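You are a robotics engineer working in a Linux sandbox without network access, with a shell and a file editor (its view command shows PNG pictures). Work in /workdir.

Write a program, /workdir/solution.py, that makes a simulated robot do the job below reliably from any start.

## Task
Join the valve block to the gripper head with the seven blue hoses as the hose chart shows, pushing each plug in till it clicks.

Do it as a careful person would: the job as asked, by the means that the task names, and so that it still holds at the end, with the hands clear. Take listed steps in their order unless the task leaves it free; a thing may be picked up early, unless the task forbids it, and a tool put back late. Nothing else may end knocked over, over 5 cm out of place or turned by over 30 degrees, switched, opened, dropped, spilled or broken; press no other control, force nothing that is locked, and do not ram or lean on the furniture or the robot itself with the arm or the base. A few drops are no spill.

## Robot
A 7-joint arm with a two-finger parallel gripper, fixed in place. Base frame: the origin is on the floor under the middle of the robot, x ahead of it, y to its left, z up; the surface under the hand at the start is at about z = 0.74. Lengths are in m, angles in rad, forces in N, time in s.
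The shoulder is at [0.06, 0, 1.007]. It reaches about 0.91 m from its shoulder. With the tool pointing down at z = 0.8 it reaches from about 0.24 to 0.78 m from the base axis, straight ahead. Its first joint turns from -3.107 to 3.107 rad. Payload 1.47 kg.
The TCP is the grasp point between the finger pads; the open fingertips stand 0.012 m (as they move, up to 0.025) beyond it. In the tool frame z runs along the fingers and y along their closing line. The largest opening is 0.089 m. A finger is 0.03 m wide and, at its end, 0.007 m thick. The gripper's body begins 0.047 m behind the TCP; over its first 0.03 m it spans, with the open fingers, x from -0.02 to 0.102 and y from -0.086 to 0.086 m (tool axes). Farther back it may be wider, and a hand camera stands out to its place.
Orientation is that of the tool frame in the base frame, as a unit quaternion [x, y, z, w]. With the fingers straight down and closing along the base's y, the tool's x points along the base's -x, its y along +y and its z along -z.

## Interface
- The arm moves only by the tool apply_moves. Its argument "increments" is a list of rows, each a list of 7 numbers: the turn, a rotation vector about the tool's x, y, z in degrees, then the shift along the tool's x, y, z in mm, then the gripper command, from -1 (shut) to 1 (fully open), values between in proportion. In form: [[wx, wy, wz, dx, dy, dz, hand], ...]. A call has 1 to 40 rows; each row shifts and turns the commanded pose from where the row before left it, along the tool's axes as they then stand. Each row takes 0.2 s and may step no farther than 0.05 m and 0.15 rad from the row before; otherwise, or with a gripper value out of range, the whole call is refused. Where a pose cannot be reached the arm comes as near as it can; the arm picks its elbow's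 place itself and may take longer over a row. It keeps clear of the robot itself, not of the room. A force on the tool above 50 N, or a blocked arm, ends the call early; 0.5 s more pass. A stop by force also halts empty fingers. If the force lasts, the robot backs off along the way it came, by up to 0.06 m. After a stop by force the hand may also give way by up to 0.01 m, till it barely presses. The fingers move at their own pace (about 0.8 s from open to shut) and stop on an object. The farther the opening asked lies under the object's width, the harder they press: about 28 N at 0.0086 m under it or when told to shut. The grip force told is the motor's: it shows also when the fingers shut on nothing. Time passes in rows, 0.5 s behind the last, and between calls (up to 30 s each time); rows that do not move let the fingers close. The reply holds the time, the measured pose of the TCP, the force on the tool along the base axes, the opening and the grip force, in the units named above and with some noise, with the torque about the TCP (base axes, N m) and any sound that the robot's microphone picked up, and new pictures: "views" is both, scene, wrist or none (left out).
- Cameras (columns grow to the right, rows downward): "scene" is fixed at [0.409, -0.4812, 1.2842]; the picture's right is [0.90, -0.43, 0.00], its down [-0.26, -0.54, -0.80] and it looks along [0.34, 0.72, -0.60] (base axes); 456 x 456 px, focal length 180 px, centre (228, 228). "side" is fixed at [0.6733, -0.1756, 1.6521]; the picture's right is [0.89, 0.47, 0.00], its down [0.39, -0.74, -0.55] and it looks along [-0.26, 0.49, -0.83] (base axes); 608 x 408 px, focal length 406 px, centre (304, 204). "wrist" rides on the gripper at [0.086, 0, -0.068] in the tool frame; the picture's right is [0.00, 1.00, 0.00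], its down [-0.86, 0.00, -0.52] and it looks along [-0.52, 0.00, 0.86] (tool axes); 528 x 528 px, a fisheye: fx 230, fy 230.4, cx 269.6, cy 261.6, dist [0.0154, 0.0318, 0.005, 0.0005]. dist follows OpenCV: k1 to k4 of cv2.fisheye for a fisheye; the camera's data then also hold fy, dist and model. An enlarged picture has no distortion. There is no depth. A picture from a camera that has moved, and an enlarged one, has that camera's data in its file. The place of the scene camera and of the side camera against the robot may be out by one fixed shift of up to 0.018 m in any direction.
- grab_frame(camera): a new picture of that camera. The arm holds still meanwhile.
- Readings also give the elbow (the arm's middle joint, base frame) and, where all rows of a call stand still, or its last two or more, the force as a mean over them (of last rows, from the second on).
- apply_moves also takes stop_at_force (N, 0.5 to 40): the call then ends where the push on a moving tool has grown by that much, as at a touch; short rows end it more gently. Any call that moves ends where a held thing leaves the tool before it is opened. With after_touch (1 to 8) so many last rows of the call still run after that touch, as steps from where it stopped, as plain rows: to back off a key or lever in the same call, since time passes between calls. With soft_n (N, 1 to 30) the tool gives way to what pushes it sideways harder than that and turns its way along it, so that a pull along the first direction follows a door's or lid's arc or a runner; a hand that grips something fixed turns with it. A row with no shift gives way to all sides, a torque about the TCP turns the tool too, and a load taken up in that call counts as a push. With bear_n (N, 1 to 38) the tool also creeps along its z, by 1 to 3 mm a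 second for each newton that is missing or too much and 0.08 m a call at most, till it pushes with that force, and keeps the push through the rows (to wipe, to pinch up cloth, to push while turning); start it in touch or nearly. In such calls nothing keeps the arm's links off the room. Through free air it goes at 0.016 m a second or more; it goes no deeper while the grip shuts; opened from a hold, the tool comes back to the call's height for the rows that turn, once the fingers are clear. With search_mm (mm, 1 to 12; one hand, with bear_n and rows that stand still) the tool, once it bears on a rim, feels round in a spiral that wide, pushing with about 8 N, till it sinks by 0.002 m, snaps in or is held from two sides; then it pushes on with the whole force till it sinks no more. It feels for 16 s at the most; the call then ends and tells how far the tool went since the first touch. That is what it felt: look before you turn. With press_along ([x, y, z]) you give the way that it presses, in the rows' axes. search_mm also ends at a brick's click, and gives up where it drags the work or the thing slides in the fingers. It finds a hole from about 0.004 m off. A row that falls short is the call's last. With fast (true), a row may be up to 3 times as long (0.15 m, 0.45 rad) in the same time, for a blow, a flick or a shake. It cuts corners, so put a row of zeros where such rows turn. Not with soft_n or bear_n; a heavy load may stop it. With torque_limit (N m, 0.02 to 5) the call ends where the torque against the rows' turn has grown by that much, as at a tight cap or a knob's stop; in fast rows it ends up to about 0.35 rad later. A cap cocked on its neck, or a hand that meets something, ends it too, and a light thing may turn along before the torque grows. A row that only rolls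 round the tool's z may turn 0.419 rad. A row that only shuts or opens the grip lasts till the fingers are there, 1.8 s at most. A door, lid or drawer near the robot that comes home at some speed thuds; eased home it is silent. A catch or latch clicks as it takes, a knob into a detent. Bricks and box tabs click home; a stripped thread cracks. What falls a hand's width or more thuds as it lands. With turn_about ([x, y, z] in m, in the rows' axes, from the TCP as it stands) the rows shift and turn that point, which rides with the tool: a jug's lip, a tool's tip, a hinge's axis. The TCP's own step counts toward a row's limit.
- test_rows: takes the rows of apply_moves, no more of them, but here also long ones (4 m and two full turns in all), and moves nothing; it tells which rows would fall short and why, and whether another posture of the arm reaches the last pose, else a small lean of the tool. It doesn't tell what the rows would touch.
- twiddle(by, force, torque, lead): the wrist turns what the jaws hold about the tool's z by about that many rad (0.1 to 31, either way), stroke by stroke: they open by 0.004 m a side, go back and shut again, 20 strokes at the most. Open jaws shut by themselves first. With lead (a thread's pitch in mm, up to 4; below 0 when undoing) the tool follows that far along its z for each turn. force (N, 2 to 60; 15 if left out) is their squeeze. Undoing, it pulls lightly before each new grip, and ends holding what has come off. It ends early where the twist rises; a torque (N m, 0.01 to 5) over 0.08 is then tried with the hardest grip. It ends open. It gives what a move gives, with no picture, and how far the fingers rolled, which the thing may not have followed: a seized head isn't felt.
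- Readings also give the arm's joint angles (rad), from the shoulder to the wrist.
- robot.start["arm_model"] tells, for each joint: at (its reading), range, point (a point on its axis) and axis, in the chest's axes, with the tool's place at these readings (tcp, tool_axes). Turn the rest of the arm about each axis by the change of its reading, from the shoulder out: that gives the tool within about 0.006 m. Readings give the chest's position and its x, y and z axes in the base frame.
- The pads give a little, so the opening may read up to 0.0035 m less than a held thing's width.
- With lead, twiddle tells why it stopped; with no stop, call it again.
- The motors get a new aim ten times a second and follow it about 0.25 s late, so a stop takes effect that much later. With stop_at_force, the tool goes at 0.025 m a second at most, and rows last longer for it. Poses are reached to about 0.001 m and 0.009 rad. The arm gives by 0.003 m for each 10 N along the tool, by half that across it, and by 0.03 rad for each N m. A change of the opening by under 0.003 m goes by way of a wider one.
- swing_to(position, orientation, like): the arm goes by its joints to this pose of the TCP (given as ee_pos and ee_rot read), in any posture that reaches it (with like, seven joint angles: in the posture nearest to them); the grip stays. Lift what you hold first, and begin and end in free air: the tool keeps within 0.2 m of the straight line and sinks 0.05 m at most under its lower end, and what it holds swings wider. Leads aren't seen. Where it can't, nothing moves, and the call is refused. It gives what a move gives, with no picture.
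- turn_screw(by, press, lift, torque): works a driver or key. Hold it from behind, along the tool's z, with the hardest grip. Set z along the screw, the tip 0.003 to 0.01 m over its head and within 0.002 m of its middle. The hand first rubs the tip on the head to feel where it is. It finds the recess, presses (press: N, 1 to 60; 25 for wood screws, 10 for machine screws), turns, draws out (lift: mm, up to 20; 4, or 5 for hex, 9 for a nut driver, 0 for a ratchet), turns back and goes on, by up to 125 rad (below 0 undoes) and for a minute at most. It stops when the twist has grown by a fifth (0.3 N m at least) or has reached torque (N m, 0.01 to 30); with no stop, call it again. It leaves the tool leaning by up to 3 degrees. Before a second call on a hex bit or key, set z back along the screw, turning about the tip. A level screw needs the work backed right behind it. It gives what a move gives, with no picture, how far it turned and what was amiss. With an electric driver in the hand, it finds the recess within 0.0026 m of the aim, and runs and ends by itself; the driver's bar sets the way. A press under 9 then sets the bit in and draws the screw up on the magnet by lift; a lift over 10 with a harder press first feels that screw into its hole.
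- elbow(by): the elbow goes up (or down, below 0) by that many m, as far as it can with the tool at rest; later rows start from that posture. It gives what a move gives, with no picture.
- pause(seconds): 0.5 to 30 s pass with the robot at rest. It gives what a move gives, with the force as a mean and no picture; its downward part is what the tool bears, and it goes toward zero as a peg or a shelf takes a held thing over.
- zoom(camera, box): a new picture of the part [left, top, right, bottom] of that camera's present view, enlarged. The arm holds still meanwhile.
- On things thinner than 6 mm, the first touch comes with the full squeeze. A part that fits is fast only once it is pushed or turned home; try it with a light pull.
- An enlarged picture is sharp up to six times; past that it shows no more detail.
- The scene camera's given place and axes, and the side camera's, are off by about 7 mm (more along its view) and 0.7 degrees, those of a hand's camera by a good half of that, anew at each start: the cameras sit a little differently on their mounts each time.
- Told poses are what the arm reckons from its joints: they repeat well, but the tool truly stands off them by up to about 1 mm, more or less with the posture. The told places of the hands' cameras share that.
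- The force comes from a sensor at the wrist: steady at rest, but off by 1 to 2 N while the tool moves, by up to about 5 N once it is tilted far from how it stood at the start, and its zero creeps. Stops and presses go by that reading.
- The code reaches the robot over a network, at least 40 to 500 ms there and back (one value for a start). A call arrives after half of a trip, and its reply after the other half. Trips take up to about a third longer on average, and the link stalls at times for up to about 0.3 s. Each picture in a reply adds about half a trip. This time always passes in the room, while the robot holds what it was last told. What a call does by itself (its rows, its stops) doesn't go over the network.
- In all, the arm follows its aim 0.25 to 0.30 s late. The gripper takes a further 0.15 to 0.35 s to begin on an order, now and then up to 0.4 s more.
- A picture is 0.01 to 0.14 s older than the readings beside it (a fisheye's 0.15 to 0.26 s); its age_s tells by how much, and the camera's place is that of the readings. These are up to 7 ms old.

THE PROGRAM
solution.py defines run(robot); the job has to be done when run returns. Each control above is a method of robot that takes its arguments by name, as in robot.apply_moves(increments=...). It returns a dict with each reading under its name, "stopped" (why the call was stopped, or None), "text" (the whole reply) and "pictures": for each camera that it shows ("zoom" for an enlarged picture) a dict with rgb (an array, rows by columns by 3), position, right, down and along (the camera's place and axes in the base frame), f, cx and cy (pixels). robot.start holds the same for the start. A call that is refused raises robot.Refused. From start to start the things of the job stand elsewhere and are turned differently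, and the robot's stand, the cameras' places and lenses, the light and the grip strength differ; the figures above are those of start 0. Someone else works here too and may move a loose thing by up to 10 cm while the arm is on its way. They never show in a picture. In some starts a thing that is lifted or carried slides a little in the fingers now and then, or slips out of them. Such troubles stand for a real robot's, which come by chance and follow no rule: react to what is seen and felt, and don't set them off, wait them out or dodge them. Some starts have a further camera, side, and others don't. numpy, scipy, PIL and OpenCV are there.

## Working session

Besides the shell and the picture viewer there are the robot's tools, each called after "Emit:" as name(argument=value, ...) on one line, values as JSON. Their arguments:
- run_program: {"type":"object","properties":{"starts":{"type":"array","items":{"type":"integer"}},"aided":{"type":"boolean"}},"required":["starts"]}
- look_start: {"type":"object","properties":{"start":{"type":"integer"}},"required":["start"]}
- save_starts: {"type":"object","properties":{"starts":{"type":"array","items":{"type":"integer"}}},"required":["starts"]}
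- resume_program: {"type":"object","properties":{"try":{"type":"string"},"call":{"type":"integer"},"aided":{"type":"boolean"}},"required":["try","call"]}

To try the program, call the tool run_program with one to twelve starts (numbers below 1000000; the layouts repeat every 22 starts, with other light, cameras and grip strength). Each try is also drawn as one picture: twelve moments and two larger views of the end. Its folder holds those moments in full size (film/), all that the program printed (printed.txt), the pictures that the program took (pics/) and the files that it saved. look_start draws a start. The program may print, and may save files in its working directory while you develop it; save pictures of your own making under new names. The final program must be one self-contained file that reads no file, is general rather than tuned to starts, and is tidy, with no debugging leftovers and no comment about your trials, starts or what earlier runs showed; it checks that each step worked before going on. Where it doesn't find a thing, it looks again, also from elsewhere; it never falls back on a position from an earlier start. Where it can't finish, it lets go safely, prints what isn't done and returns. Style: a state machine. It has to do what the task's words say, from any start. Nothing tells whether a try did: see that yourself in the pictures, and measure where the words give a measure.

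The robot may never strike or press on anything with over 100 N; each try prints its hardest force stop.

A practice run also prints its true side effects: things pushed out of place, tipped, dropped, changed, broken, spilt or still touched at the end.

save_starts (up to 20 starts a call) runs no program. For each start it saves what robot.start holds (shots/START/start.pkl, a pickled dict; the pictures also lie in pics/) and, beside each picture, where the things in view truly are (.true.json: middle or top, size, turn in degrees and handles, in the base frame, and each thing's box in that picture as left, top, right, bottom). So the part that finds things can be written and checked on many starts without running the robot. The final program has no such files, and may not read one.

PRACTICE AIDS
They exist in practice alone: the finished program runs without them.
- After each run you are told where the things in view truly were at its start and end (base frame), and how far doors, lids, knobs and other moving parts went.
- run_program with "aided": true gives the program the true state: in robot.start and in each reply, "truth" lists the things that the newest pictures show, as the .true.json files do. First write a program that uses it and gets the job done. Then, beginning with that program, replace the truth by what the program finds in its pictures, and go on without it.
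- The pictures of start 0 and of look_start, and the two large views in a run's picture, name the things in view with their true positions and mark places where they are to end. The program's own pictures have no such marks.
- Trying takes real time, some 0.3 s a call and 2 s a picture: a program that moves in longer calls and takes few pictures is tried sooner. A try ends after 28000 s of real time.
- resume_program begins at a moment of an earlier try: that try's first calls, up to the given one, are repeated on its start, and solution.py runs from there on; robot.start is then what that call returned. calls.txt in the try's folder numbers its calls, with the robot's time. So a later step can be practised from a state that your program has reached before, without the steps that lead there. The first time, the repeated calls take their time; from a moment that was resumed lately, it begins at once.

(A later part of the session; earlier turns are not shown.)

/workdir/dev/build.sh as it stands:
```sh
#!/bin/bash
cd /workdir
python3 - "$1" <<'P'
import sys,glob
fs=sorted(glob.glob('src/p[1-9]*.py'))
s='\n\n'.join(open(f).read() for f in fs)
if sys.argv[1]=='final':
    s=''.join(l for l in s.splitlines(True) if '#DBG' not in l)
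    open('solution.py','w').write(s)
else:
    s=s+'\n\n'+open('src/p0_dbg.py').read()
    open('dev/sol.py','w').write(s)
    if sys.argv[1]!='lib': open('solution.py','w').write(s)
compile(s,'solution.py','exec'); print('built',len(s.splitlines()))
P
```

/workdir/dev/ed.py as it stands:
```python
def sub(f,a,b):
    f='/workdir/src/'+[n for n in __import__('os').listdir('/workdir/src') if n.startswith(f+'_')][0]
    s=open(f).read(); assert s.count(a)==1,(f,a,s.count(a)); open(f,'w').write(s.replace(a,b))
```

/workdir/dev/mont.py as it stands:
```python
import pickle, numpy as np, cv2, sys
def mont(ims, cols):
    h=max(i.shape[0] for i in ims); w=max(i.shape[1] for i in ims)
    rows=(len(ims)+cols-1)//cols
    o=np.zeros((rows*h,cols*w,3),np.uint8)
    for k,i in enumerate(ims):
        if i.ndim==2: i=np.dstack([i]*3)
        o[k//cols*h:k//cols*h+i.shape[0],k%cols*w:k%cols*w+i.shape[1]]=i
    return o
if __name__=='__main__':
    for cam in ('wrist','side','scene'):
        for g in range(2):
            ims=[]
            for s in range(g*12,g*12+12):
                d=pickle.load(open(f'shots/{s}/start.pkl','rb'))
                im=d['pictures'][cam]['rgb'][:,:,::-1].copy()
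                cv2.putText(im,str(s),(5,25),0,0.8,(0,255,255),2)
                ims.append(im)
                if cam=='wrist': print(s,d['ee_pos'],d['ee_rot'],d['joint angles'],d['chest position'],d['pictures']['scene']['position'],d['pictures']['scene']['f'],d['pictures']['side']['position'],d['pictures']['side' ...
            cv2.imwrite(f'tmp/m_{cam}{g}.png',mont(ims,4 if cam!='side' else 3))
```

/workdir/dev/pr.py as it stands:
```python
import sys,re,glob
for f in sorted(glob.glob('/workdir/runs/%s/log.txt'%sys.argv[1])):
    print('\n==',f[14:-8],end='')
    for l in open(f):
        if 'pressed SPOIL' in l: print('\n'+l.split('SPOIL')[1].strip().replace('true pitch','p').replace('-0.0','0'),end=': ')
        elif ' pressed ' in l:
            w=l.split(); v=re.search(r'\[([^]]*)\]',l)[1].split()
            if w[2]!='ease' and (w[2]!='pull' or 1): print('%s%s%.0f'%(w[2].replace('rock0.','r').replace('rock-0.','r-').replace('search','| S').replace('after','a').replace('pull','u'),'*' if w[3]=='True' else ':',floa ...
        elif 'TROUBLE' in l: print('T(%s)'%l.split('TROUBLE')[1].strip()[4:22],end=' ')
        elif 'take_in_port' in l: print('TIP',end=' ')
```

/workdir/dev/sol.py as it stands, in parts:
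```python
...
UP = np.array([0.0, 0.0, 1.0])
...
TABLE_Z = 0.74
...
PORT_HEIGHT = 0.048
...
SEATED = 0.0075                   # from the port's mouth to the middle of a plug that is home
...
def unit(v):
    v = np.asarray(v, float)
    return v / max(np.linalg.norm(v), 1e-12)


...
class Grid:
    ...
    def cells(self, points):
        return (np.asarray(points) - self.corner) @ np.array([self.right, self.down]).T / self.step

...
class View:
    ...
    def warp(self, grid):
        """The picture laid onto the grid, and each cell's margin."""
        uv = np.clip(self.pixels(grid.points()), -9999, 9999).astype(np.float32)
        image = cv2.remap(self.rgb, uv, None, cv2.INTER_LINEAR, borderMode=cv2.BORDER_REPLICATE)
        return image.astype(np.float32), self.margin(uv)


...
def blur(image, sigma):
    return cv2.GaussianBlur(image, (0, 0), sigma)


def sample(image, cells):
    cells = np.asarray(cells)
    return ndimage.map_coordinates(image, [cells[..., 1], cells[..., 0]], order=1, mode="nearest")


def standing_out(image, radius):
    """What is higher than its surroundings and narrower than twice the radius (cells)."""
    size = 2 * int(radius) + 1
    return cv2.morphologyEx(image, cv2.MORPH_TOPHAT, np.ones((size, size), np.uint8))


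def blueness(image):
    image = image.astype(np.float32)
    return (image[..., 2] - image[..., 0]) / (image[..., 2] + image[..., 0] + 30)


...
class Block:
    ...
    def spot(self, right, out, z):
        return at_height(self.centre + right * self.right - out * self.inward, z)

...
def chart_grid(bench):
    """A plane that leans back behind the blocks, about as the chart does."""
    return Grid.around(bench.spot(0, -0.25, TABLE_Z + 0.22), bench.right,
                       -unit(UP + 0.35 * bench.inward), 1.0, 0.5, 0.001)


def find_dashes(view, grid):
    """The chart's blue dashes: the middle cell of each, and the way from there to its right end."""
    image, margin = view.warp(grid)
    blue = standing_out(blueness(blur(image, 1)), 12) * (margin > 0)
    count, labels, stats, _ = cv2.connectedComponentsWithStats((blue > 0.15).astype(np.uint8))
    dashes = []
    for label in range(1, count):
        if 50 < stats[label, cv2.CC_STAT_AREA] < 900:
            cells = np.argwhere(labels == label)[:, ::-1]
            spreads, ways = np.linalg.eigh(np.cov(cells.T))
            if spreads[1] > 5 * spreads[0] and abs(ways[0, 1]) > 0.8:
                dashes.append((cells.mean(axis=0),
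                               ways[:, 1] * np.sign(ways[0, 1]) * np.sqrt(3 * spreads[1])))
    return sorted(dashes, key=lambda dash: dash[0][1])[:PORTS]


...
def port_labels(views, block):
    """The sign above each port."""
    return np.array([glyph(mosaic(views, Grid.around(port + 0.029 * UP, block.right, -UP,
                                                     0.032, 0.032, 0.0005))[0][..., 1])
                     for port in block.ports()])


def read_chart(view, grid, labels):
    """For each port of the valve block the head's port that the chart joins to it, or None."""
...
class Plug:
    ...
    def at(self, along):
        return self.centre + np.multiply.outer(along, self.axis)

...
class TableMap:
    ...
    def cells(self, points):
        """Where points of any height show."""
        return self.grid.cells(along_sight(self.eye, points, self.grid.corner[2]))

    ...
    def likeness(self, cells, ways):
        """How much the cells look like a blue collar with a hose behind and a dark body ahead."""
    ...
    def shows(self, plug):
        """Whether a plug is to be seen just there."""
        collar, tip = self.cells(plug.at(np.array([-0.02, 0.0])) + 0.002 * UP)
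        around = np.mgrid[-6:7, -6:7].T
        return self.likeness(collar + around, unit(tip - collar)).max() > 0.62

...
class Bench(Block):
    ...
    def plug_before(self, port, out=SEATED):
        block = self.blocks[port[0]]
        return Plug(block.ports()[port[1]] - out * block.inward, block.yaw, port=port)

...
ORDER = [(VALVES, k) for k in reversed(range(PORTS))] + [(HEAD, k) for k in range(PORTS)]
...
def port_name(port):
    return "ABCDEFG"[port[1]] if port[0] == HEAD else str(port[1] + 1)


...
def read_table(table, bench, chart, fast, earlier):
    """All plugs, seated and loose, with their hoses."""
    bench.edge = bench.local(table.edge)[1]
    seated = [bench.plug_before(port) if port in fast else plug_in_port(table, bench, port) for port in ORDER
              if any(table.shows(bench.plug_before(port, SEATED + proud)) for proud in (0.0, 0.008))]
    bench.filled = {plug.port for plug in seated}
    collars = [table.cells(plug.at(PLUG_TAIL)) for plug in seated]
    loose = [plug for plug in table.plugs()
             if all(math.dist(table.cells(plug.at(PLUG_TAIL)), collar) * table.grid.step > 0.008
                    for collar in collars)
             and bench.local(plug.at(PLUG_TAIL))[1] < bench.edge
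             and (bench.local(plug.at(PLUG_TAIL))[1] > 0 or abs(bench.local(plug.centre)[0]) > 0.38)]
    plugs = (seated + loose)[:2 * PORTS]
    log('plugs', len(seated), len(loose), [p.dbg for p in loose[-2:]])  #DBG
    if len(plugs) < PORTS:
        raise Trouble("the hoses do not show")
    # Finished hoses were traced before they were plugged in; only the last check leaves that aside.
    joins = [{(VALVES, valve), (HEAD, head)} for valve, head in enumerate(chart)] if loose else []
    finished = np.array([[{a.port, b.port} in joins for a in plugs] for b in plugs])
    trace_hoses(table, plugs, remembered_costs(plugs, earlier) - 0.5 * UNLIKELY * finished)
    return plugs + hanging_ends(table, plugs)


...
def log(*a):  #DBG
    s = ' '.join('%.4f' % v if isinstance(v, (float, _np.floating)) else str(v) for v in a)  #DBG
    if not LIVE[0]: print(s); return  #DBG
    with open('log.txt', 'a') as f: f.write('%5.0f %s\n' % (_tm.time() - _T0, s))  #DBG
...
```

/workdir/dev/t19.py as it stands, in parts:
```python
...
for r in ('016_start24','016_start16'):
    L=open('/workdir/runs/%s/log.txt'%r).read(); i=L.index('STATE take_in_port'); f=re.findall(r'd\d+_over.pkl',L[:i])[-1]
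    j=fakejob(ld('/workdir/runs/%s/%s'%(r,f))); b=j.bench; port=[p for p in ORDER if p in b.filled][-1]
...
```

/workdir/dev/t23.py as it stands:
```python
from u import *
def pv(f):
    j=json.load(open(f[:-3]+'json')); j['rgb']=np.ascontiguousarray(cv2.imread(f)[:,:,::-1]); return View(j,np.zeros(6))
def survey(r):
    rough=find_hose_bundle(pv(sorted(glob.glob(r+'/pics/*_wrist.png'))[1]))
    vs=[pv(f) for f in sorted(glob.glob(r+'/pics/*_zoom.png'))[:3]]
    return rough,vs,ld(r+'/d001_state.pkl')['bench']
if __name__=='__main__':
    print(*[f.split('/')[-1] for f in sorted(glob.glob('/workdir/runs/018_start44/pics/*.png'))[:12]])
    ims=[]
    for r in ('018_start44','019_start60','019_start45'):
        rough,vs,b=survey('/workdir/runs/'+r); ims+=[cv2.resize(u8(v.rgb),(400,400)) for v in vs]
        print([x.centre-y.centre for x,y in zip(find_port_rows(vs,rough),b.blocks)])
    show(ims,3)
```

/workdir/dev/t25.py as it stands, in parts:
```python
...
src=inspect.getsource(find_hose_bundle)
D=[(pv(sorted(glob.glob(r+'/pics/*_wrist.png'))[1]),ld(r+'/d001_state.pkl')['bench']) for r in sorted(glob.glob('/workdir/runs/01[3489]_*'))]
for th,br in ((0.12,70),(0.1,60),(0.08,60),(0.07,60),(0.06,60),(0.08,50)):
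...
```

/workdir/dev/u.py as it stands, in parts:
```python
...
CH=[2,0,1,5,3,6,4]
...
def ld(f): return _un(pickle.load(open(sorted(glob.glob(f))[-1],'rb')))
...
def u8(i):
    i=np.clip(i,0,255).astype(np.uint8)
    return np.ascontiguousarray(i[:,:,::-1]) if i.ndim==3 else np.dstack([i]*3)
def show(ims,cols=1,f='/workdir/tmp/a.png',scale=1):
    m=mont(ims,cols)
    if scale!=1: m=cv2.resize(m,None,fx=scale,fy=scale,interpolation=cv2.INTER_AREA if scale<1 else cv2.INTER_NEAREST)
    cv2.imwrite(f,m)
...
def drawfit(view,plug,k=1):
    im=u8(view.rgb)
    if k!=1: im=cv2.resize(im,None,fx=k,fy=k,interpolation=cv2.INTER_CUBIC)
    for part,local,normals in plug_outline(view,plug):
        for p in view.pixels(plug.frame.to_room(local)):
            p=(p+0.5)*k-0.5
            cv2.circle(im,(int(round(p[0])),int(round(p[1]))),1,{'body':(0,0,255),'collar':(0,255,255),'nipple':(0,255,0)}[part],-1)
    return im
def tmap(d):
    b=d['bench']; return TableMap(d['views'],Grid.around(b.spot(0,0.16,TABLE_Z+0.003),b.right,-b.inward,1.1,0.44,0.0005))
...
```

```bash
cd /workdir/dev && python3 - <<'P'
from ed import sub
sub('p9','itertools.cycle((0.09, 0.15, 0.03))','itertools.cycle((0.06, 0.12, 0.0))')
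sub('p9','rough.spot(right, -0.14, TABLE_Z + PORT_HEIGHT)','rough.spot(right, -0.15, TABLE_Z + PORT_HEIGHT)')
sub('p2','(lines > 0.12) & (margin > 0) & near & (around > 70)','(lines > 0.07) & (margin > 0) & near & (around > 55)')
sub('p2','found.sum() < 400','found.sum() < 1000')
P
./build.sh dev; cat > t26.py <<'P'
from t23 import *
def lk(m,plug):
    collar,tip=m.cells(plug.at(np.array([-0.02,0.0]))+0.002*UP)
    return m.likeness(collar+np.mgrid[-6:7,-6:7].T,unit(tip-collar)).max()
R=[]
for r in sorted(glob.glob('/workdir/runs/'+sys.argv[1])):
    fs=sorted(glob.glob(r+'/d*_over.pkl'))[:40]; lo=(9,);hi=(0,); bl=[]
    for k,f in list(enumerate(fs))[::-3]:
        d=ld(f); b=d['bench']; m=tmap(d); st=ld(r+'/d%03d_state.pkl'%(int(f[-12:-9])-1)); fast=set(map(tuple,st['fast']))
        for p in ORDER:
            s=max(lk(m,b.plug_before(p,SEATED+q)) for q in (0,.008))
            if p in fast: lo=min(lo,(round(float(s),2),k,port_name(p)))
            else: hi=max(hi,(round(float(s),2),k,port_name(p)))
    zs=sorted(glob.glob(r+'/pics/*_zoom.png'))[11:13]; g=chart_grid(b); ds=[]
    for z in zs:
        v=pv(z); image,margin=v.warp(g); blue=standing_out(blueness(blur(image,1)),12); dd=find_dashes(v,g); ds.append((len(dd),round(float(min(sample(blue,np.array([c for c,_ in dd])))),2)))
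    print(r[-7:],lo,hi,ds,flush=True)
P
(python3 t26.py '018*' > ../tmp/o1.txt & python3 t26.py '019*' > ../tmp/o2.txt; wait); cat ../tmp/o1.txt ../tmp/o2.txt | tr -d "'(),[]"
```

```text
built 2093
start44 0.98 12 1 0.47 0 F 6 0.22 7 0.38
start47 0.98 16 1 0.64 1 C 7 0.2 7 0.44
start48 0.96 7 5 0.26 4 C 7 0.26 7 0.47
start49 0.98 13 1 0.46 4 D 7 0.26 7 0.46
start51 0.99 17 1 0.18 14 C 7 0.3 7 0.49
start53 0.99 12 1 0.28 0 C 7 0.24 7 0.44
start56 0.98 12 1 0.67 3 D 7 0.38 7 0.49
start59 0.98 15 1 0.55 3 2 7 0.25 7 0.44
start62 0.96 2 7 0.44 2 C 7 0.29 7 0.46
start63 0.97 21 1 0.31 3 6 7 0.21 7 0.46
start64 0.98 10 1 0.42 4 1 7 0.26 7 0.47
start65 0.98 13 1 0.42 1 G 7 0.33 7 0.49
start45 0.98 9 1 0.34 6 B 7 0.34 7 0.49
start46 0.93 6 4 0.37 12 F 7 0.28 7 0.47
start50 0.98 16 1 0.42 4 C 7 0.25 7 0.47
start52 0.98 8 1 0.36 5 B 7 0.22 7 0.44
start54 0.98 14 1 0.38 5 E 7 0.34 7 0.51
start55 0.97 18 1 0.42 0 1 7 0.16 7 0.39
start57 0.98 12 1 0.37 0 G 6 0.21 7 0.39
start58 0.99 8 1 0.3 2 3 7 0.21 7 0.45
start60 0.97 17 1 0.42 5 D 6 0.22 7 0.39
start61 0.99 13 1 0.26 1 4 7 0.16 7 0.39
start85 0.96 21 1 0.3 6 5 7 0.2 7 0.42
start86 0.83 20 1 0.42 5 1 7 0.33 7 0.48
```

```bash
cd /workdir/dev && cat > t27.py <<'P'
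from t23 import *
import inspect,re,io,contextlib
def lk(m,plug):
    collar,tip=m.cells(plug.at(np.array([-0.02,0.0]))+0.002*UP)
    return m.likeness(collar+np.mgrid[-6:7,-6:7].T,unit(tip-collar)).max()
for r in sorted(glob.glob('/workdir/runs/01[67]_*')):
    L=open(r+'/log.txt').read()
    for i in [m.start() for m in re.finditer('STATE take_in_port',L)]:
        f=r+'/'+re.findall(r'd\d+_over.pkl',L[:i])[-1]; d=ld(f); b=d['bench']; m=tmap(d); fast=set(map(tuple,ld(r+'/d%03d_state.pkl'%(int(f[-12:-9])-1))['fast']))
        p=next(p for p in ORDER if p not in fast); print(r[-11:],port_name(p),[round(float(lk(m,b.plug_before(p,SEATED+q))),2) for q in (0,.004,.008)])
src=inspect.getsource(find_dashes)
D=[(r,[pv(z) for z in sorted(glob.glob(r+'/pics/*_zoom.png'))[3:13]],ld(r+'/d001_state.pkl')) for r in sorted(glob.glob('/workdir/runs/01[3489]_*'))]
for th in (0.15,0.12,0.1,0.08):
    exec(src.replace('0.15',str(th)),sol.__dict__); n=[];ok=[0,0]; buf=io.StringIO()
    for r,vs,st in D:
        b=st['bench']; g=chart_grid(b)
        for v in vs: v.mount=st['mount']
        lab=[port_labels(vs[2*k:2*k+2],b.blocks[k]) for k in (0,1)]
        close=np.array([c for c,_ in find_dashes(vs[-1],g)]); w=sol.find_dashes(vs[-2],g)
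        t=sum(np.linalg.norm(close-c,axis=1).min()<6 for c,_ in w); n.append('%d%s'%(t,'+'*(len(w)-t)))
        with contextlib.redirect_stdout(io.StringIO()): ok[0]+=sol.read_chart(vs[-2],g,lab)==CH
        with contextlib.redirect_stdout(buf): ok[1]+=sol.read_chart(vs[-1],g,lab)==CH
    print(th,''.join(n),ok,len(D),np.array([l.split()[2:] for l in buf.getvalue().splitlines()],float).min(0))
P
python3 t27.py
```

```text
016_start16 A [0.58, 0.78, 1.0]
016_start24 5 [0.68, 0.91, 0.98]
017_start15 5 [0.75, 0.94, 0.95]
017_start15 3 [0.99, 1.0, 1.0]
017_start15 A [0.71, 1.0, 1.0]
017_start16 5 [0.9, 1.0, 1.0]
017_start16 A [0.9, 1.0, 1.0]
017_start17 5 [0.85, 1.0, 1.0]
017_start17 A [0.6, 0.87, 1.0]
017_start24 5 [0.87, 0.98, 0.95]
017_start24 A [0.79, 1.0, 1.0]
0.15 77777777777777777777677777777777777777677777 [41, 44] 44 [0.9198 0.1331]
0.12 77777777777777777777777777777777777777777777 [44, 44] 44 [0.9295 0.1478]
0.1 77777777777777777777777777777777777777777777 [44, 44] 44 [0.9253 0.1493]
0.08 77777777777777777777777777777777777777777777 [44, 44] 44 [0.9205 0.1336]
```

```bash
cd /workdir/dev && python3 - <<'P'
from ed import sub
sub('p2b','blue > 0.15','blue > 0.1')
sub('p4','''        """Whether a plug is to be seen just there."""''','''        """How clearly a plug is to be seen just there, from 0 to 1."""''')
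sub('p4','unit(tip - collar)).max() > 0.62','unit(tip - collar)).max()')
sub('p9','''              if any(table.shows(bench.plug_before(port, SEATED + proud)) for proud in (0.0, 0.008))]''',
'''              if max(table.shows(bench.plug_before(port, SEATED + proud)) for proud in (0.0, 0.008))
              > (0.55 if port in fast else 0.78)]''')
P
./build.sh dev
```

```text
built 2094
```

Emit:
run_program(starts=[66,69,70,71,73,75,78,81,84,87,107,108])

```text
start 66: the program ran to its end; ended at 851 s after 646 calls; force stops 0; side effects: none; picture: runs/020_start66/film.png
truly, at the start (base frame, m): blue air hose middle [0.395, 0.197, 0.743]; hose plug middle [0.2, 0.389, 0.747], turned 45.0 degrees; hose plug middle [0.589, 0.003, 0.747], turned -135.0 degrees; blue air hose middle [0.313, 0.329, 0.743]; hose plug middle [0.116, 0.519, 0.747], turned 46.0 degrees; hose plug middle [0.509, 0.138, 0.747], turned -134.0 degrees; blue air hose middle [0.46, 0.234, 0.743]; hose plug middle [0.272, 0.432, 0.747], turned 43.0 degrees; hose plug middle [0.648, 0.035, 0.747], turned -136.0 degrees; blue air hose middle [0.458, 0.441, 0.743]; hose plug middle [0.275, 0.643, 0.747], turned 37.0 degrees; hose plug middle [0.648, 0.244, 0.747], turned -136.0 degrees; blue air hose middle [0.506, 0.285, 0.743]; hose plug middle [0.312, 0.479, 0.747], turned 45.0 degrees; hose plug middle [0.698, 0.09, 0.747], turned -135.0 degrees; blue air hose middle [0.566, 0.351, 0.744]
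truly, at the end (base frame, m): blue air hose middle [0.541, 0.23, 0.762]; hose plug middle [0.526, 0.419, 0.788], turned -45.0 degrees; hose plug middle [0.71, 0.235, 0.788], turned -45.0 degrees; blue air hose middle [0.439, 0.362, 0.76]; hose plug middle [0.384, 0.561, 0.788], turned -45.0 degrees; hose plug middle [0.596, 0.349, 0.788], turned -45.0 degrees; blue air hose middle [0.551, 0.248, 0.768]; hose plug middle [0.497, 0.448, 0.788], turned -45.0 degrees; hose plug middle [0.766, 0.179, 0.788], turned -44.0 degrees; blue air hose middle [0.442, 0.38, 0.766]; hose plug middle [0.356, 0.589, 0.788], turned -45.0 degrees; hose plug middle [0.653, 0.292, 0.788], turned -45.0 degrees; blue air hose middle [0.528, 0.295, 0.768]; hose plug middle [0.441, 0.504, 0.788], turned -45.0 degrees; hose plug middle [0.738, 0.207, 0.788], turned -45.0 degrees; blue air hose middle [0.463, 0.342, 0.757]
Chart: 1-C, 2-A, 3-B, 4-F, 5-D, 6-G, 7-E
Trying anew: the fingers met something
All seven hoses are joined as the chart shows; every plug held a light pull.

start 69: the program ran to its end; ended at 811 s after 634 calls; force stops 0; side effects: none; picture: runs/020_start69/film.png
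truly, at the start (base frame, m): blue air hose middle [0.322, -0.124, 0.743]; hose plug middle [0.325, 0.149, 0.747], turned -1.0 degrees; hose plug middle [0.318, -0.398, 0.747], turned 179.0 degrees; blue air hose middle [0.344, 0.006, 0.743]; hose plug middle [0.344, 0.28, 0.747], turned 0.0 degrees; hose plug middle [0.344, -0.267, 0.747], turned 180.0 degrees; blue air hose middle [0.383, -0.06, 0.743]; hose plug middle [0.394, 0.213, 0.747], turned -3.0 degrees; hose plug middle [0.369, -0.333, 0.747], turned 177.0 degrees; blue air hose middle [0.358, 0.029, 0.745]; hose plug middle [0.302, 0.296, 0.747], turned 12.0 degrees; hose plug middle [0.403, -0.24, 0.747], turned -171.0 degrees; blue air hose middle [0.518, 0.081, 0.743]; hose plug middle [0.448, 0.343, 0.747], turned 15.0 degrees; hose plug middle [0.565, -0.185, 0.747], turned -163.0 degrees; blue air hose middle [0.484, 0.072, 0.744]
truly, at the end (base frame, m): blue air hose middle [0.464, -0.067, 0.766]; hose plug middle [0.568, 0.105, 0.788], turned -90.0 degrees; hose plug middle [0.568, -0.195, 0.788], turned -90.0 degrees; blue air hose middle [0.464, -0.117, 0.768]; hose plug middle [0.568, 0.065, 0.788], turned -90.0 degrees; hose plug middle [0.568, -0.315, 0.788], turned -90.0 degrees; blue air hose middle [0.444, -0.116, 0.761]; hose plug middle [0.568, 0.025, 0.788], turned -90.0 degrees; hose plug middle [0.568, -0.235, 0.788], turned -90.0 degrees; blue air hose middle [0.446, 0.035, 0.762]; hose plug middle [0.568, 0.185, 0.788], turned -90.0 degrees; hose plug middle [0.568, -0.115, 0.788], turned -90.0 degrees; blue air hose middle [0.484, 0.056, 0.765]; hose plug middle [0.568, 0.265, 0.788], turned -90.0 degrees; hose plug middle [0.568, -0.155, 0.788], turned -90.0 degrees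; blue air hose middle [0.449, 0.078, 0.761]
Chart: 1-C, 2-A, 3-B, 4-F, 5-D, 6-G, 7-E
All seven hoses are joined as the chart shows; every plug held a light pull.

start 70: the program ran to its end; ended at 893 s after 564 calls; force stops 0; side effects: none; picture: runs/020_start70/film.png
truly, at the start (base frame, m): blue air hose middle [0.184, -0.429, 0.743]; hose plug middle [0.372, -0.231, 0.747], turned -44.0 degrees; hose plug middle [-0.007, -0.624, 0.747], turned 138.0 degrees; blue air hose middle [0.291, -0.352, 0.746]; hose plug middle [0.447, -0.136, 0.747], turned -44.0 degrees; hose plug middle [0.257, -0.599, 0.747], turned -152.0 degrees; blue air hose middle [0.225, -0.462, 0.743]; hose plug middle [0.416, -0.265, 0.747], turned -44.0 degrees; hose plug middle [0.034, -0.657, 0.747], turned 136.0 degrees; blue air hose middle [0.394, -0.41, 0.743]; hose plug middle [0.617, -0.254, 0.747], turned -47.0 degrees; hose plug middle [0.155, -0.538, 0.747], turned 107.0 degrees; blue air hose middle [0.24, -0.394, 0.743]; hose plug middle [0.421, -0.189, 0.747], turned -42.0 degrees; hose plug middle [0.057, -0.598, 0.747], turned 138.0 degrees; blue air hose middle [0.397, -0.433, 0.744]
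truly, at the end (base frame, m): blue air hose middle [0.275, -0.511, 0.763]; hose plug middle [0.476, -0.469, 0.788], turned -135.0 degrees; hose plug middle [0.264, -0.681, 0.788], turned -135.0 degrees; blue air hose middle [0.38, -0.44, 0.774]; hose plug middle [0.589, -0.356, 0.788], turned -135.0 degrees; hose plug middle [0.293, -0.653, 0.788], turned -135.0 degrees; blue air hose middle [0.23, -0.536, 0.759]; hose plug middle [0.42, -0.525, 0.788], turned -135.0 degrees; hose plug middle [0.236, -0.709, 0.788], turned -135.0 degrees; blue air hose middle [0.326, -0.548, 0.757]; hose plug middle [0.505, -0.441, 0.788], turned -135.0 degrees; hose plug middle [0.208, -0.738, 0.788], turned -134.0 degrees; blue air hose middle [0.246, -0.553, 0.767]; hose plug middle [0.448, -0.497, 0.788], turned -135.0 degrees; hose plug middle [0.179, -0.766, 0.788], turned -134.0 degrees; blue air hose middle [0.364, -0.414, 0.759]
Chart: 1-C, 2-A, 3-B, 4-F, 5-D, 6-G, 7-E
All seven hoses are joined as the chart shows; every plug held a light pull.

start 71: the program ran to its end; ended at 911 s after 631 calls; force stops 0; side effects: none; picture: runs/020_start71/film.png
truly, at the start (base frame, m): blue air hose middle [0.352, 0.016, 0.743]; hose plug middle [0.345, 0.289, 0.747], turned 1.0 degrees; hose plug middle [0.358, -0.258, 0.747], turned -179.0 degrees; blue air hose middle [0.405, 0.187, 0.743]; hose plug middle [0.414, 0.461, 0.747], turned -2.0 degrees; hose plug middle [0.394, -0.086, 0.747], turned 178.0 degrees; blue air hose middle [0.42, 0.062, 0.743]; hose plug middle [0.433, 0.335, 0.747], turned -3.0 degrees; hose plug middle [0.406, -0.211, 0.747], turned 177.0 degrees; blue air hose middle [0.469, 0.1, 0.743]; hose plug middle [0.477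, 0.373, 0.747], turned -2.0 degrees; hose plug middle [0.46, -0.173, 0.747], turned 178.0 degrees; blue air hose middle [0.605, -0.028, 0.743]; hose plug middle [0.595, 0.245, 0.747], turned 2.0 degrees; hose plug middle [0.616, -0.302, 0.747], turned -178.0 degrees; blue air hose middle [0.569, 0.154, 0.744]
truly, at the end (base frame, m): blue air hose middle [0.496, -0.024, 0.763]; hose plug middle [0.618, 0.125, 0.788], turned -90.0 degrees; hose plug middle [0.618, -0.135, 0.788], turned -90.0 degrees; blue air hose middle [0.497, 0.176, 0.761]; hose plug middle [0.618, 0.325, 0.788], turned -90.0 degrees; hose plug middle [0.618, 0.025, 0.788], turned -90.0 degrees; blue air hose middle [0.514, -0.017, 0.768]; hose plug middle [0.618, 0.165, 0.788], turned -90.0 degrees; hose plug middle [0.618, -0.215, 0.788], turned -90.0 degrees; blue air hose middle [0.531, 0.035, 0.77]; hose plug middle [0.618, 0.245, 0.788], turned -90.0 degrees; hose plug middle [0.618, -0.175, 0.788], turned -90.0 degrees; blue air hose middle [0.512, 0.038, 0.757]; hose plug middle [0.618, 0.205, 0.788], turned -90.0 degrees; hose plug middle [0.618, -0.095, 0.788], turned -91.0 degrees; blue air hose middle [0.529, 0.155, 0.766]
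Chart: 1-C, 2-A, 3-B, 4-F, 5-D, 6-G, 7-E
All seven hoses are joined as the chart shows; every plug held a light pull.

start 73: the program ran to its end; ended at 707 s after 560 calls; force stops 0; side effects: none; picture: runs/020_start73/film.png
truly, at the start (base frame, m): blue air hose middle [0.32, -0.145, 0.743]; hose plug middle [0.318, 0.128, 0.747], turned 0.0 degrees; hose plug middle [0.321, -0.419, 0.747], turned -180.0 degrees; blue air hose middle [0.303, -0.045, 0.743]; hose plug middle [0.301, 0.228, 0.747], turned 0.0 degrees; hose plug middle [0.303, -0.319, 0.747], turned -180.0 degrees; blue air hose middle [0.395, -0.18, 0.743]; hose plug middle [0.413, 0.093, 0.747], turned -8.0 degrees; hose plug middle [0.391, -0.453, 0.747], turned 180.0 degrees; blue air hose middle [0.376, -0.103, 0.743]; hose plug middle [0.393, 0.17, 0.747], turned -4.0 degrees; hose plug middle [0.356, -0.375, 0.747], turned 176.0 degrees; blue air hose middle [0.564, -0.263, 0.743]; hose plug middle [0.568, 0.011, 0.747], turned -3.0 degrees; hose plug middle [0.58, -0.535, 0.747], turned -175.0 degrees; blue air hose middle [0.494, -0.056, 0.744]
truly, at the end (base frame, m): blue air hose middle [0.446, -0.068, 0.762]; hose plug middle [0.568, 0.085, 0.788], turned -90.0 degrees; hose plug middle [0.568, -0.215, 0.788], turned -90.0 degrees; blue air hose middle [0.446, -0.023, 0.761]; hose plug middle [0.568, 0.125, 0.788], turned -90.0 degrees; hose plug middle [0.568, -0.175, 0.788], turned -89.0 degrees; blue air hose middle [0.448, -0.15, 0.759]; hose plug middle [0.568, 0.005, 0.788], turned -90.0 degrees; hose plug middle [0.568, -0.295, 0.788], turned -90.0 degrees; blue air hose middle [0.464, -0.225, 0.766]; hose plug middle [0.568, -0.035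, 0.788], turned -90.0 degrees; hose plug middle [0.568, -0.415, 0.788], turned -90.0 degrees; blue air hose middle [0.443, -0.219, 0.758]; hose plug middle [0.568, -0.075, 0.788], turned -90.0 degrees; hose plug middle [0.568, -0.335, 0.788], turned -90.0 degrees; blue air hose middle [0.482, -0.045, 0.766]
Chart: 1-C, 2-A, 3-B, 4-F, 5-D, 6-G, 7-E
All seven hoses are joined as the chart shows; every plug held a light pull.

start 75: the program ran to its end; ended at 891 s after 592 calls; force stops 0; side effects: none; picture: runs/020_start75/film.png
truly, at the start (base frame, m): blue air hose middle [0.271, 0.221, 0.743]; hose plug middle [0.077, 0.414, 0.747], turned 45.0 degrees; hose plug middle [0.464, 0.027, 0.747], turned -135.0 degrees; blue air hose middle [0.224, 0.316, 0.743]; hose plug middle [0.009, 0.485, 0.747], turned 52.0 degrees; hose plug middle [0.438, 0.146, 0.747], turned -128.0 degrees; blue air hose middle [0.341, 0.261, 0.743]; hose plug middle [0.155, 0.461, 0.747], turned 43.0 degrees; hose plug middle [0.526, 0.059, 0.747], turned -137.0 degrees; blue air hose middle [0.306, 0.525, 0.743]; hose plug middle [0.107, 0.712, 0.747], turned 47.0 degrees; hose plug middle [0.505, 0.336, 0.747], turned -133.0 degrees; blue air hose middle [0.291, 0.393, 0.743]; hose plug middle [0.095, 0.584, 0.747], turned 46.0 degrees; hose plug middle [0.49, 0.207, 0.747], turned -134.0 degrees; blue air hose middle [0.225, 0.447, 0.744]
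truly, at the end (base frame, m): blue air hose middle [0.416, 0.311, 0.77]; hose plug middle [0.356, 0.519, 0.788], turned -45.0 degrees; hose plug middle [0.625, 0.25, 0.788], turned -44.0 degrees; blue air hose middle [0.344, 0.356, 0.763]; hose plug middle [0.328, 0.547, 0.788], turned -45.0 degrees; hose plug middle [0.54, 0.335, 0.788], turned -45.0 degrees; blue air hose middle [0.392, 0.301, 0.761]; hose plug middle [0.384, 0.49, 0.788], turned -45.0 degrees; hose plug middle [0.568, 0.306, 0.788], turned -45.0 degrees; blue air hose middle [0.305, 0.454, 0.76]; hose plug middle [0.215, 0.66, 0.788], turned -45.0 degrees; hose plug middle [0.512, 0.363, 0.788], turned -45.0 degrees; blue air hose middle [0.386, 0.366, 0.768]; hose plug middle [0.3, 0.575, 0.788], turned -45.0 degrees; hose plug middle [0.596, 0.278, 0.788], turned -46.0 degrees; blue air hose middle [0.264, 0.438, 0.76]
Chart: 1-C, 2-A, 3-B, 4-F, 5-D, 6-G, 7-E
Trying anew: the plug cannot be pushed home as it is held
Trying anew: the plug cannot be pushed home as it is held
All seven hoses are joined as the chart shows; every plug held a light pull.

start 78: the program ran to its end; ended at 1104 s after 694 calls; force stops 0; side effects: none; picture: runs/020_start78/film.png
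truly, at the start (base frame, m): blue air hose middle [0.281, 0.244, 0.743]; hose plug middle [0.094, 0.444, 0.747], turned 43.0 degrees; hose plug middle [0.466, 0.042, 0.747], turned -137.0 degrees; blue air hose middle [0.228, 0.356, 0.743]; hose plug middle [0.037, 0.552, 0.747], turned 44.0 degrees; hose plug middle [0.418, 0.159, 0.747], turned -136.0 degrees; blue air hose middle [0.363, 0.267, 0.743]; hose plug middle [0.158, 0.448, 0.747], turned 48.0 degrees; hose plug middle [0.566, 0.084, 0.747], turned -132.0 degrees; blue air hose middle [0.272, 0.411, 0.743]; hose plug middle [0.09, 0.615, 0.747], turned 42.0 degrees; hose plug middle [0.453, 0.205, 0.747], turned -138.0 degrees; blue air hose middle [0.467, 0.368, 0.743]; hose plug middle [0.293, 0.578, 0.747], turned 46.0 degrees; hose plug middle [0.648, 0.164, 0.747], turned -140.0 degrees; blue air hose middle [0.371, 0.465, 0.744]
truly, at the end (base frame, m): blue air hose middle [0.407, 0.302, 0.762]; hose plug middle [0.384, 0.49, 0.788], turned -45.0 degrees; hose plug middle [0.568, 0.306, 0.788], turned -45.0 degrees; blue air hose middle [0.386, 0.364, 0.774]; hose plug middle [0.3, 0.575, 0.788], turned -45.0 degrees; hose plug middle [0.596, 0.278, 0.788], turned -45.0 degrees; blue air hose middle [0.414, 0.311, 0.766]; hose plug middle [0.356, 0.518, 0.788], turned -45.0 degrees; hose plug middle [0.625, 0.25, 0.788], turned -45.0 degrees; blue air hose middle [0.292, 0.411, 0.76]; hose plug middle [0.271, 0.603, 0.788], turned -45.0 degrees; hose plug middle [0.483, 0.391, 0.788], turned -45.0 degrees; blue air hose middle [0.344, 0.361, 0.757]; hose plug middle [0.328, 0.547, 0.788], turned -45.0 degrees; hose plug middle [0.54, 0.335, 0.788], turned -45.0 degrees; blue air hose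 middle [0.301, 0.45, 0.766]
Chart: 1-C, 2-A, 3-B, 4-F, 5-D, 6-G, 7-E
Trying anew: the fingers met something
All seven hoses are joined as the chart shows; every plug held a light pull.

start 81: the program ran to its end; ended at 741 s after 544 calls; force stops 0; side effects: none; picture: runs/020_start81/film.png
truly, at the start (base frame, m): blue air hose middle [0.396, 0.219, 0.743]; hose plug middle [0.187, 0.395, 0.747], turned 51.0 degrees; hose plug middle [0.604, 0.041, 0.747], turned -130.0 degrees; blue air hose middle [0.311, 0.275, 0.743]; hose plug middle [0.128, 0.478, 0.747], turned 42.0 degrees; hose plug middle [0.492, 0.07, 0.747], turned -138.0 degrees; blue air hose middle [0.416, 0.288, 0.743]; hose plug middle [0.208, 0.467, 0.747], turned 49.0 degrees; hose plug middle [0.622, 0.109, 0.747], turned -131.0 degrees; blue air hose middle [0.274, 0.449, 0.744]; hose plug middle [0.079, 0.638, 0.747], turned 50.0 degrees; hose plug middle [0.471, 0.262, 0.747], turned -129.0 degrees; blue air hose middle [0.345, 0.394, 0.743]; hose plug middle [0.131, 0.564, 0.747], turned 49.0 degrees; hose plug middle [0.546, 0.211, 0.747], turned -130.0 degrees; blue air hose middle [0.354, 0.494, 0.743]
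truly, at the end (base frame, m): blue air hose middle [0.488, 0.311, 0.768]; hose plug middle [0.427, 0.518, 0.788], turned -45.0 degrees; hose plug middle [0.696, 0.25, 0.788], turned -44.0 degrees; blue air hose middle [0.479, 0.313, 0.766]; hose plug middle [0.455, 0.49, 0.788], turned -45.0 degrees; hose plug middle [0.639, 0.306, 0.788], turned -45.0 degrees; blue air hose middle [0.424, 0.35, 0.759]; hose plug middle [0.398, 0.547, 0.788], turned -45.0 degrees; hose plug middle [0.611, 0.335, 0.788], turned -45.0 degrees; blue air hose middle [0.36, 0.415, 0.759]; hose plug middle [0.342, 0.603, 0.788], turned -45.0 degrees; hose plug middle [0.554, 0.391, 0.788], turned -45.0 degrees; blue air hose middle [0.455, 0.36, 0.774]; hose plug middle [0.37, 0.575, 0.788], turned -45.0 degrees; hose plug middle [0.667, 0.278, 0.788], turned -45.0 degrees; blue air hose middle [0.373, 0.454, 0.761]
Chart: 1-C, 2-A, 3-B, 4-F, 5-D, 6-G, 7-E
All seven hoses are joined as the chart shows; every plug held a light pull.

start 84: the program ran to its end; ended at 832 s after 541 calls; force stops 0; side effects: none; picture: runs/020_start84/film.png
truly, at the start (base frame, m): blue air hose middle [0.32, -0.108, 0.743]; hose plug middle [0.314, 0.164, 0.747], turned 6.0 degrees; hose plug middle [0.31, -0.381, 0.747], turned 177.0 degrees; blue air hose middle [0.418, 0.129, 0.743]; hose plug middle [0.435, 0.402, 0.747], turned -3.0 degrees; hose plug middle [0.401, -0.144, 0.747], turned 177.0 degrees; blue air hose middle [0.382, -0.06, 0.744]; hose plug middle [0.383, 0.212, 0.747], turned 0.0 degrees; hose plug middle [0.37, -0.332, 0.747], turned 179.0 degrees; blue air hose middle [0.35, 0.025, 0.743]; hose plug middle [0.311, 0.293, 0.747], turned 16.0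 degrees; hose plug middle [0.407, -0.239, 0.747], turned -168.0 degrees; blue air hose middle [0.452, -0.077, 0.743]; hose plug middle [0.46, 0.196, 0.747], turned -2.0 degrees; hose plug middle [0.445, -0.351, 0.747], turned 178.0 degrees; blue air hose middle [0.555, 0.088, 0.743]
truly, at the end (base frame, m): blue air hose middle [0.441, -0.109, 0.76]; hose plug middle [0.568, 0.025, 0.788], turned -90.0 degrees; hose plug middle [0.568, -0.235, 0.788], turned -90.0 degrees; blue air hose middle [0.447, 0.08, 0.761]; hose plug middle [0.568, 0.225, 0.788], turned -90.0 degrees; hose plug middle [0.568, -0.075, 0.788], turned -90.0 degrees; blue air hose middle [0.464, -0.124, 0.768]; hose plug middle [0.568, 0.065, 0.788], turned -90.0 degrees; hose plug middle [0.568, -0.315, 0.788], turned -90.0 degrees; blue air hose middle [0.446, 0.041, 0.761]; hose plug middle [0.568, 0.185, 0.788], turned -90.0 degrees; hose plug middle [0.568, -0.115, 0.788], turned -90.0 degrees; blue air hose middle [0.45, -0.052, 0.759]; hose plug middle [0.568, 0.105, 0.788], turned -90.0 degrees; hose plug middle [0.568, -0.195, 0.788], turned -90.0 degrees; blue air hose middle [0.486, 0.056, 0.758]
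Chart: 1-C, 2-A, 3-B, 4-F, 5-D, 6-G, 7-E
All seven hoses are joined as the chart shows; every plug held a light pull.

start 87: the program ran to its end; ended at 897 s after 652 calls; force stops 0; side effects: none; picture: runs/020_start87/film.png
truly, at the start (base frame, m): blue air hose middle [0.465, 0.098, 0.743]; hose plug middle [0.663, 0.287, 0.747], turned -46.0 degrees; hose plug middle [0.266, -0.09, 0.747], turned 134.0 degrees; blue air hose middle [0.466, 0.04, 0.743]; hose plug middle [0.667, 0.225, 0.747], turned -48.0 degrees; hose plug middle [0.263, -0.144, 0.747], turned 132.0 degrees; blue air hose middle [0.438, -0.035, 0.743]; hose plug middle [0.632, 0.157, 0.747], turned -45.0 degrees; hose plug middle [0.243, -0.227, 0.747], turned 135.0 degrees; blue air hose middle [0.629, 0.027, 0.744]; hose plug middle [0.853, 0.181, 0.747], turned -54.0 degrees; hose plug middle [0.398, -0.119, 0.747], turned 123.0 degrees; blue air hose middle [0.6, -0.018, 0.743]; hose plug middle [0.754, 0.208, 0.747], turned -36.0 degrees; hose plug middle [0.448, -0.245, 0.747], turned 147.0 degrees; blue air hose middle [0.556, -0.165, 0.743]
truly, at the end (base frame, m): blue air hose middle [0.488, -0.082, 0.765]; hose plug middle [0.688, -0.045, 0.788], turned -135.0 degrees; hose plug middle [0.476, -0.257, 0.788], turned -135.0 degrees; blue air hose middle [0.458, -0.127, 0.769]; hose plug middle [0.66, -0.073, 0.788], turned -135.0 degrees; hose plug middle [0.391, -0.342, 0.788], turned -135.0 degrees; blue air hose middle [0.443, -0.111, 0.76]; hose plug middle [0.632, -0.101, 0.788], turned -135.0 degrees; hose plug middle [0.448, -0.285, 0.788], turned -135.0 degrees; blue air hose middle [0.592, -0.019, 0.767]; hose plug middle [0.801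, 0.069, 0.788], turned -135.0 degrees; hose plug middle [0.505, -0.228, 0.788], turned -135.0 degrees; blue air hose middle [0.584, 0.023, 0.76]; hose plug middle [0.773, 0.041, 0.788], turned -135.0 degrees; hose plug middle [0.561, -0.172, 0.788], turned -135.0 degrees; blue air hose middle [0.512, -0.117, 0.761]
Chart: 1-C, 2-A, 3-B, 4-F, 5-D, 6-G, 7-E
All seven hoses are joined as the chart shows; every plug held a light pull.

start 107: the program ran to its end; ended at 845 s after 629 calls; force stops 0; side effects: none; picture: runs/020_start107/film.png
truly, at the start (base frame, m): blue air hose middle [0.31, 0.223, 0.743]; hose plug middle [0.114, 0.414, 0.747], turned 45.0 degrees; hose plug middle [0.504, 0.03, 0.747], turned -135.0 degrees; blue air hose middle [0.204, 0.303, 0.743]; hose plug middle [0.015, 0.5, 0.747], turned 44.0 degrees; hose plug middle [0.392, 0.104, 0.747], turned -136.0 degrees; blue air hose middle [0.425, 0.219, 0.744]; hose plug middle [0.22, 0.39, 0.747], turned 35.0 degrees; hose plug middle [0.663, 0.088, 0.747], turned -123.0 degrees; blue air hose middle [0.31, 0.441, 0.746]; hose plug middle [0.156, 0.639, 0.747], turned 47.0 degrees; hose plug middle [0.272, 0.226, 0.75], turned 123.0 degrees; blue air hose middle [0.348, 0.202, 0.734]; hose plug middle [0.184, 0.219, 0.619], turned -156.0 degrees; hose plug middle [0.535, 0.051, 0.747], turned -146.0 degrees; blue air hose middle [0.309, 0.408, 0.743]
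truly, at the end (base frame, m): blue air hose middle [0.42, 0.329, 0.775]; hose plug middle [0.335, 0.54, 0.788], turned -45.0 degrees; hose plug middle [0.632, 0.243, 0.788], turned -45.0 degrees; blue air hose middle [0.386, 0.316, 0.761]; hose plug middle [0.363, 0.512, 0.788], turned -45.0 degrees; hose plug middle [0.575, 0.299, 0.788], turned -45.0 degrees; blue air hose middle [0.451, 0.28, 0.762]; hose plug middle [0.391, 0.483, 0.788], turned -45.0 degrees; hose plug middle [0.66, 0.215, 0.788], turned -45.0 degrees; blue air hose middle [0.296, 0.406, 0.759]; hose plug middle [0.278, 0.596, 0.788], turned -45.0 degrees; hose plug middle [0.49, 0.384, 0.788], turned -45.0 degrees; blue air hose middle [0.414, 0.289, 0.764]; hose plug middle [0.42, 0.455, 0.788], turned 135.0 degrees; hose plug middle [0.604, 0.271, 0.788], turned 136.0 degrees; blue air hose middle [0.337, 0.415, 0.77]
Chart: 1-C, 2-A, 3-B, 4-F, 5-D, 6-G, 7-E
Trying anew: the fingers met something
Trying anew: the plug is not where it was
All seven hoses are joined as the chart shows; every plug held a light pull.

start 108: the program ran to its end; ended at 807 s after 615 calls; force stops 0; side effects: none; picture: runs/020_start108/film.png
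truly, at the start (base frame, m): blue air hose middle [0.289, -0.299, 0.743]; hose plug middle [0.451, -0.085, 0.747], turned -54.0 degrees; hose plug middle [0.122, -0.515, 0.747], turned 141.0 degrees; blue air hose middle [0.395, -0.167, 0.745]; hose plug middle [0.59, 0.017, 0.747], turned -34.0 degrees; hose plug middle [0.2, -0.35, 0.747], turned 155.0 degrees; blue air hose middle [0.334, -0.361, 0.745]; hose plug middle [0.276, -0.168, 0.746], turned 70.0 degrees; hose plug middle [0.214, -0.588, 0.747], turned 149.0 degrees; blue air hose middle [0.481, -0.124, 0.744]; hose plug middle [0.63, 0.103, 0.747], turned -44.0 degrees; hose plug middle [0.328, -0.347, 0.747], turned 134.0 degrees; blue air hose middle [0.4, -0.245, 0.743]; hose plug middle [0.574, -0.033, 0.747], turned -37.0 degrees; hose plug middle [0.222, -0.452, 0.747], turned 140.0 degrees; blue air hose middle [0.533, -0.283, 0.743]
truly, at the end (base frame, m): blue air hose middle [0.378, -0.314, 0.761]; hose plug middle [0.561, -0.313, 0.788], turned -135.0 degrees; hose plug middle [0.377, -0.497, 0.788], turned -135.0 degrees; blue air hose middle [0.429, -0.274, 0.761]; hose plug middle [0.618, -0.257, 0.788], turned -135.0 degrees; hose plug middle [0.406, -0.469, 0.788], turned -135.0 degrees; blue air hose middle [0.384, -0.35, 0.761]; hose plug middle [0.589, -0.285, 0.788], turned -135.0 degrees; hose plug middle [0.321, -0.554, 0.788], turned -135.0 degrees; blue air hose middle [0.519, -0.231, 0.772]; hose plug middle [0.731, -0.143, 0.788], turned -135.0 degrees; hose plug middle [0.434, -0.441, 0.788], turned -134.0 degrees; blue air hose middle [0.436, -0.312, 0.767]; hose plug middle [0.646, -0.228, 0.788], turned -135.0 degrees; hose plug middle [0.349, -0.525, 0.788],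 turned -136.0 degrees; blue air hose middle [0.509, -0.2, 0.76]
Chart: 1-C, 2-A, 3-B, 4-F, 5-D, 6-G, 7-E
All seven hoses are joined as the chart shows; every plug held a light pull.
```

```bash
cd /workdir; cp -r src tmp/src_020; grep -h "port row" runs/020_*/log.txt | awk '{print $NF}' | sort | head -3; python3 dev/pr.py '020*' | sed -E 's/\| S[*:]-?[0-9] r00\*-?[0-9] u\*-?[0-9] ?/./g' | cut -c1-300; for s in 75 107; do echo == $s; grep -v "   \. \|DUMP\|HOSE" runs/020_start$s/log.txt | grep -B7 -A3 "TROUBLE the plug" | cut -c1-150; done
```

```text
0.0319
0.0342
0.0350

== 020_start107T(fingers met someth) ........T(plug is not where ) ......
== 020_start108..............
== 020_start66.......| S:-13 r00:-7 r08:-6 r-08:-5 r15:-4 r-12:-1 .T(fingers met someth) .| S:-4 r00:-4 r08*0 u*0 ....
== 020_start69.......| S:-2 r00:-1 r08*4 u*4 ......
== 020_start70..............
== 020_start71..............
== 020_start73..............
== 020_start75.T(plug cannot be pus) T(plug cannot be pus) .............
== 020_start78.T(fingers met someth) .............
== 020_start81..............
== 020_start84.............| S:-2 r00:-2 r08*3 u*3 
== 020_start87..............
== 75
  144 STATE take
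  151 hover fit 0.8342 [0.0012 0.0023 0.0008] [-0.2585  5.865 ]
  151 grip -0.0344 0.0260 [7. 0.] 0.0013
  156 STATE carry
  158 lead 0.0000 8 0.8435
  174 STATE insert
  176 in hand 0.6330 0.0140 [-0.0037  0.0002  0.0006] [0.1642 1.9702]
  176 TROUBLE the plug cannot be pushed home as it is held 
  176 STATE recover
  176 STATE lay_down
  176 lay down [-0.3126  0.24    0.007 ] 86.6207 0.0067
--
  232 STATE take
  238 hover fit 0.8348 [ 0.0006  0.0022 -0.0001] [-0.3323  0.1431]
  238 grip -0.0344 0.0260 [ 7. -0.] 0.0013
  242 STATE carry
  244 lead 0.0000 8 0.8441
  254 STATE insert
  256 in hand 0.6303 0.0140 [-0.0036  0.      0.0008] [0.2992 2.2995]
  256 TROUBLE the plug cannot be pushed home as it is held 
  256 STATE recover
  256 STATE lay_down
  256 lay down [-0.1926  0.21    0.007 ] 89.4305 0.0066
== 107
 1001 CHECKPOINT t 550.2000
 1013 plugs 8 6 [(1.0, 0.75), (0.99, 0.75)]
 1013 STATE choose
 1013 WANT B [0.2673 0.0537 0.007 ] 25.9052
 1014 shift [0.2673 0.0537 0.007 ] [('shift_by_plug', np.float64(1.25)), ('shift_by_hose', np.float64(1.47)), ('rake', np.float64(1.69))]
 1014 STATE shift_by_plug
 1021 hover fit 0.4193 [-0.0006 -0.0005  0.008 ] [-7.0406 22.9837]
 1021 TROUBLE the plug is not where it was 
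 1021 STATE recover
 1022 STATE look
 1026 CHECKPOINT t 567.1000
```

```bash
cd /workdir/dev && grep "in hand" ../runs/020_start75/log.txt | cut -c6-80 | head -7; cat > t28.py <<'P'
from u import *
ims=[]
for f in sorted(glob.glob('/workdir/runs/020_start75/d*_hand.pkl'))[1:4:2]:
    d=ld(f); ims+=[cv2.resize(i,(330,330)) for i in (u8(d['view'].rgb),drawfit(d['view'],d['guess']),drawfit(d['view'],d['seen']))]
show(ims,3)
P
python3 t28.py
```

```text
 in hand 0.6767 0.0140 [-0.0004  0.0001  0.0009] [ 0.7041 -0.704 ]
 in hand 0.6330 0.0140 [-0.0037  0.0002  0.0006] [0.1642 1.9702]
 in hand 0.6303 0.0140 [-0.0036  0.      0.0008] [0.2992 2.2995]
 in hand 0.6869 0.0140 [-0.0002 -0.0001  0.0007] [0.6427 1.7053]
 in hand 0.6785 0.0140 [-0.0007 -0.     -0.    ] [0.1258 0.3833]
 in hand 0.7229 0.0140 [-0.0008  0.      0.0005] [0.4939 0.0387]
 in hand 0.6934 0.0140 [-0.001  -0.0002  0.0013] [ 0.3495 -1.3714]
```

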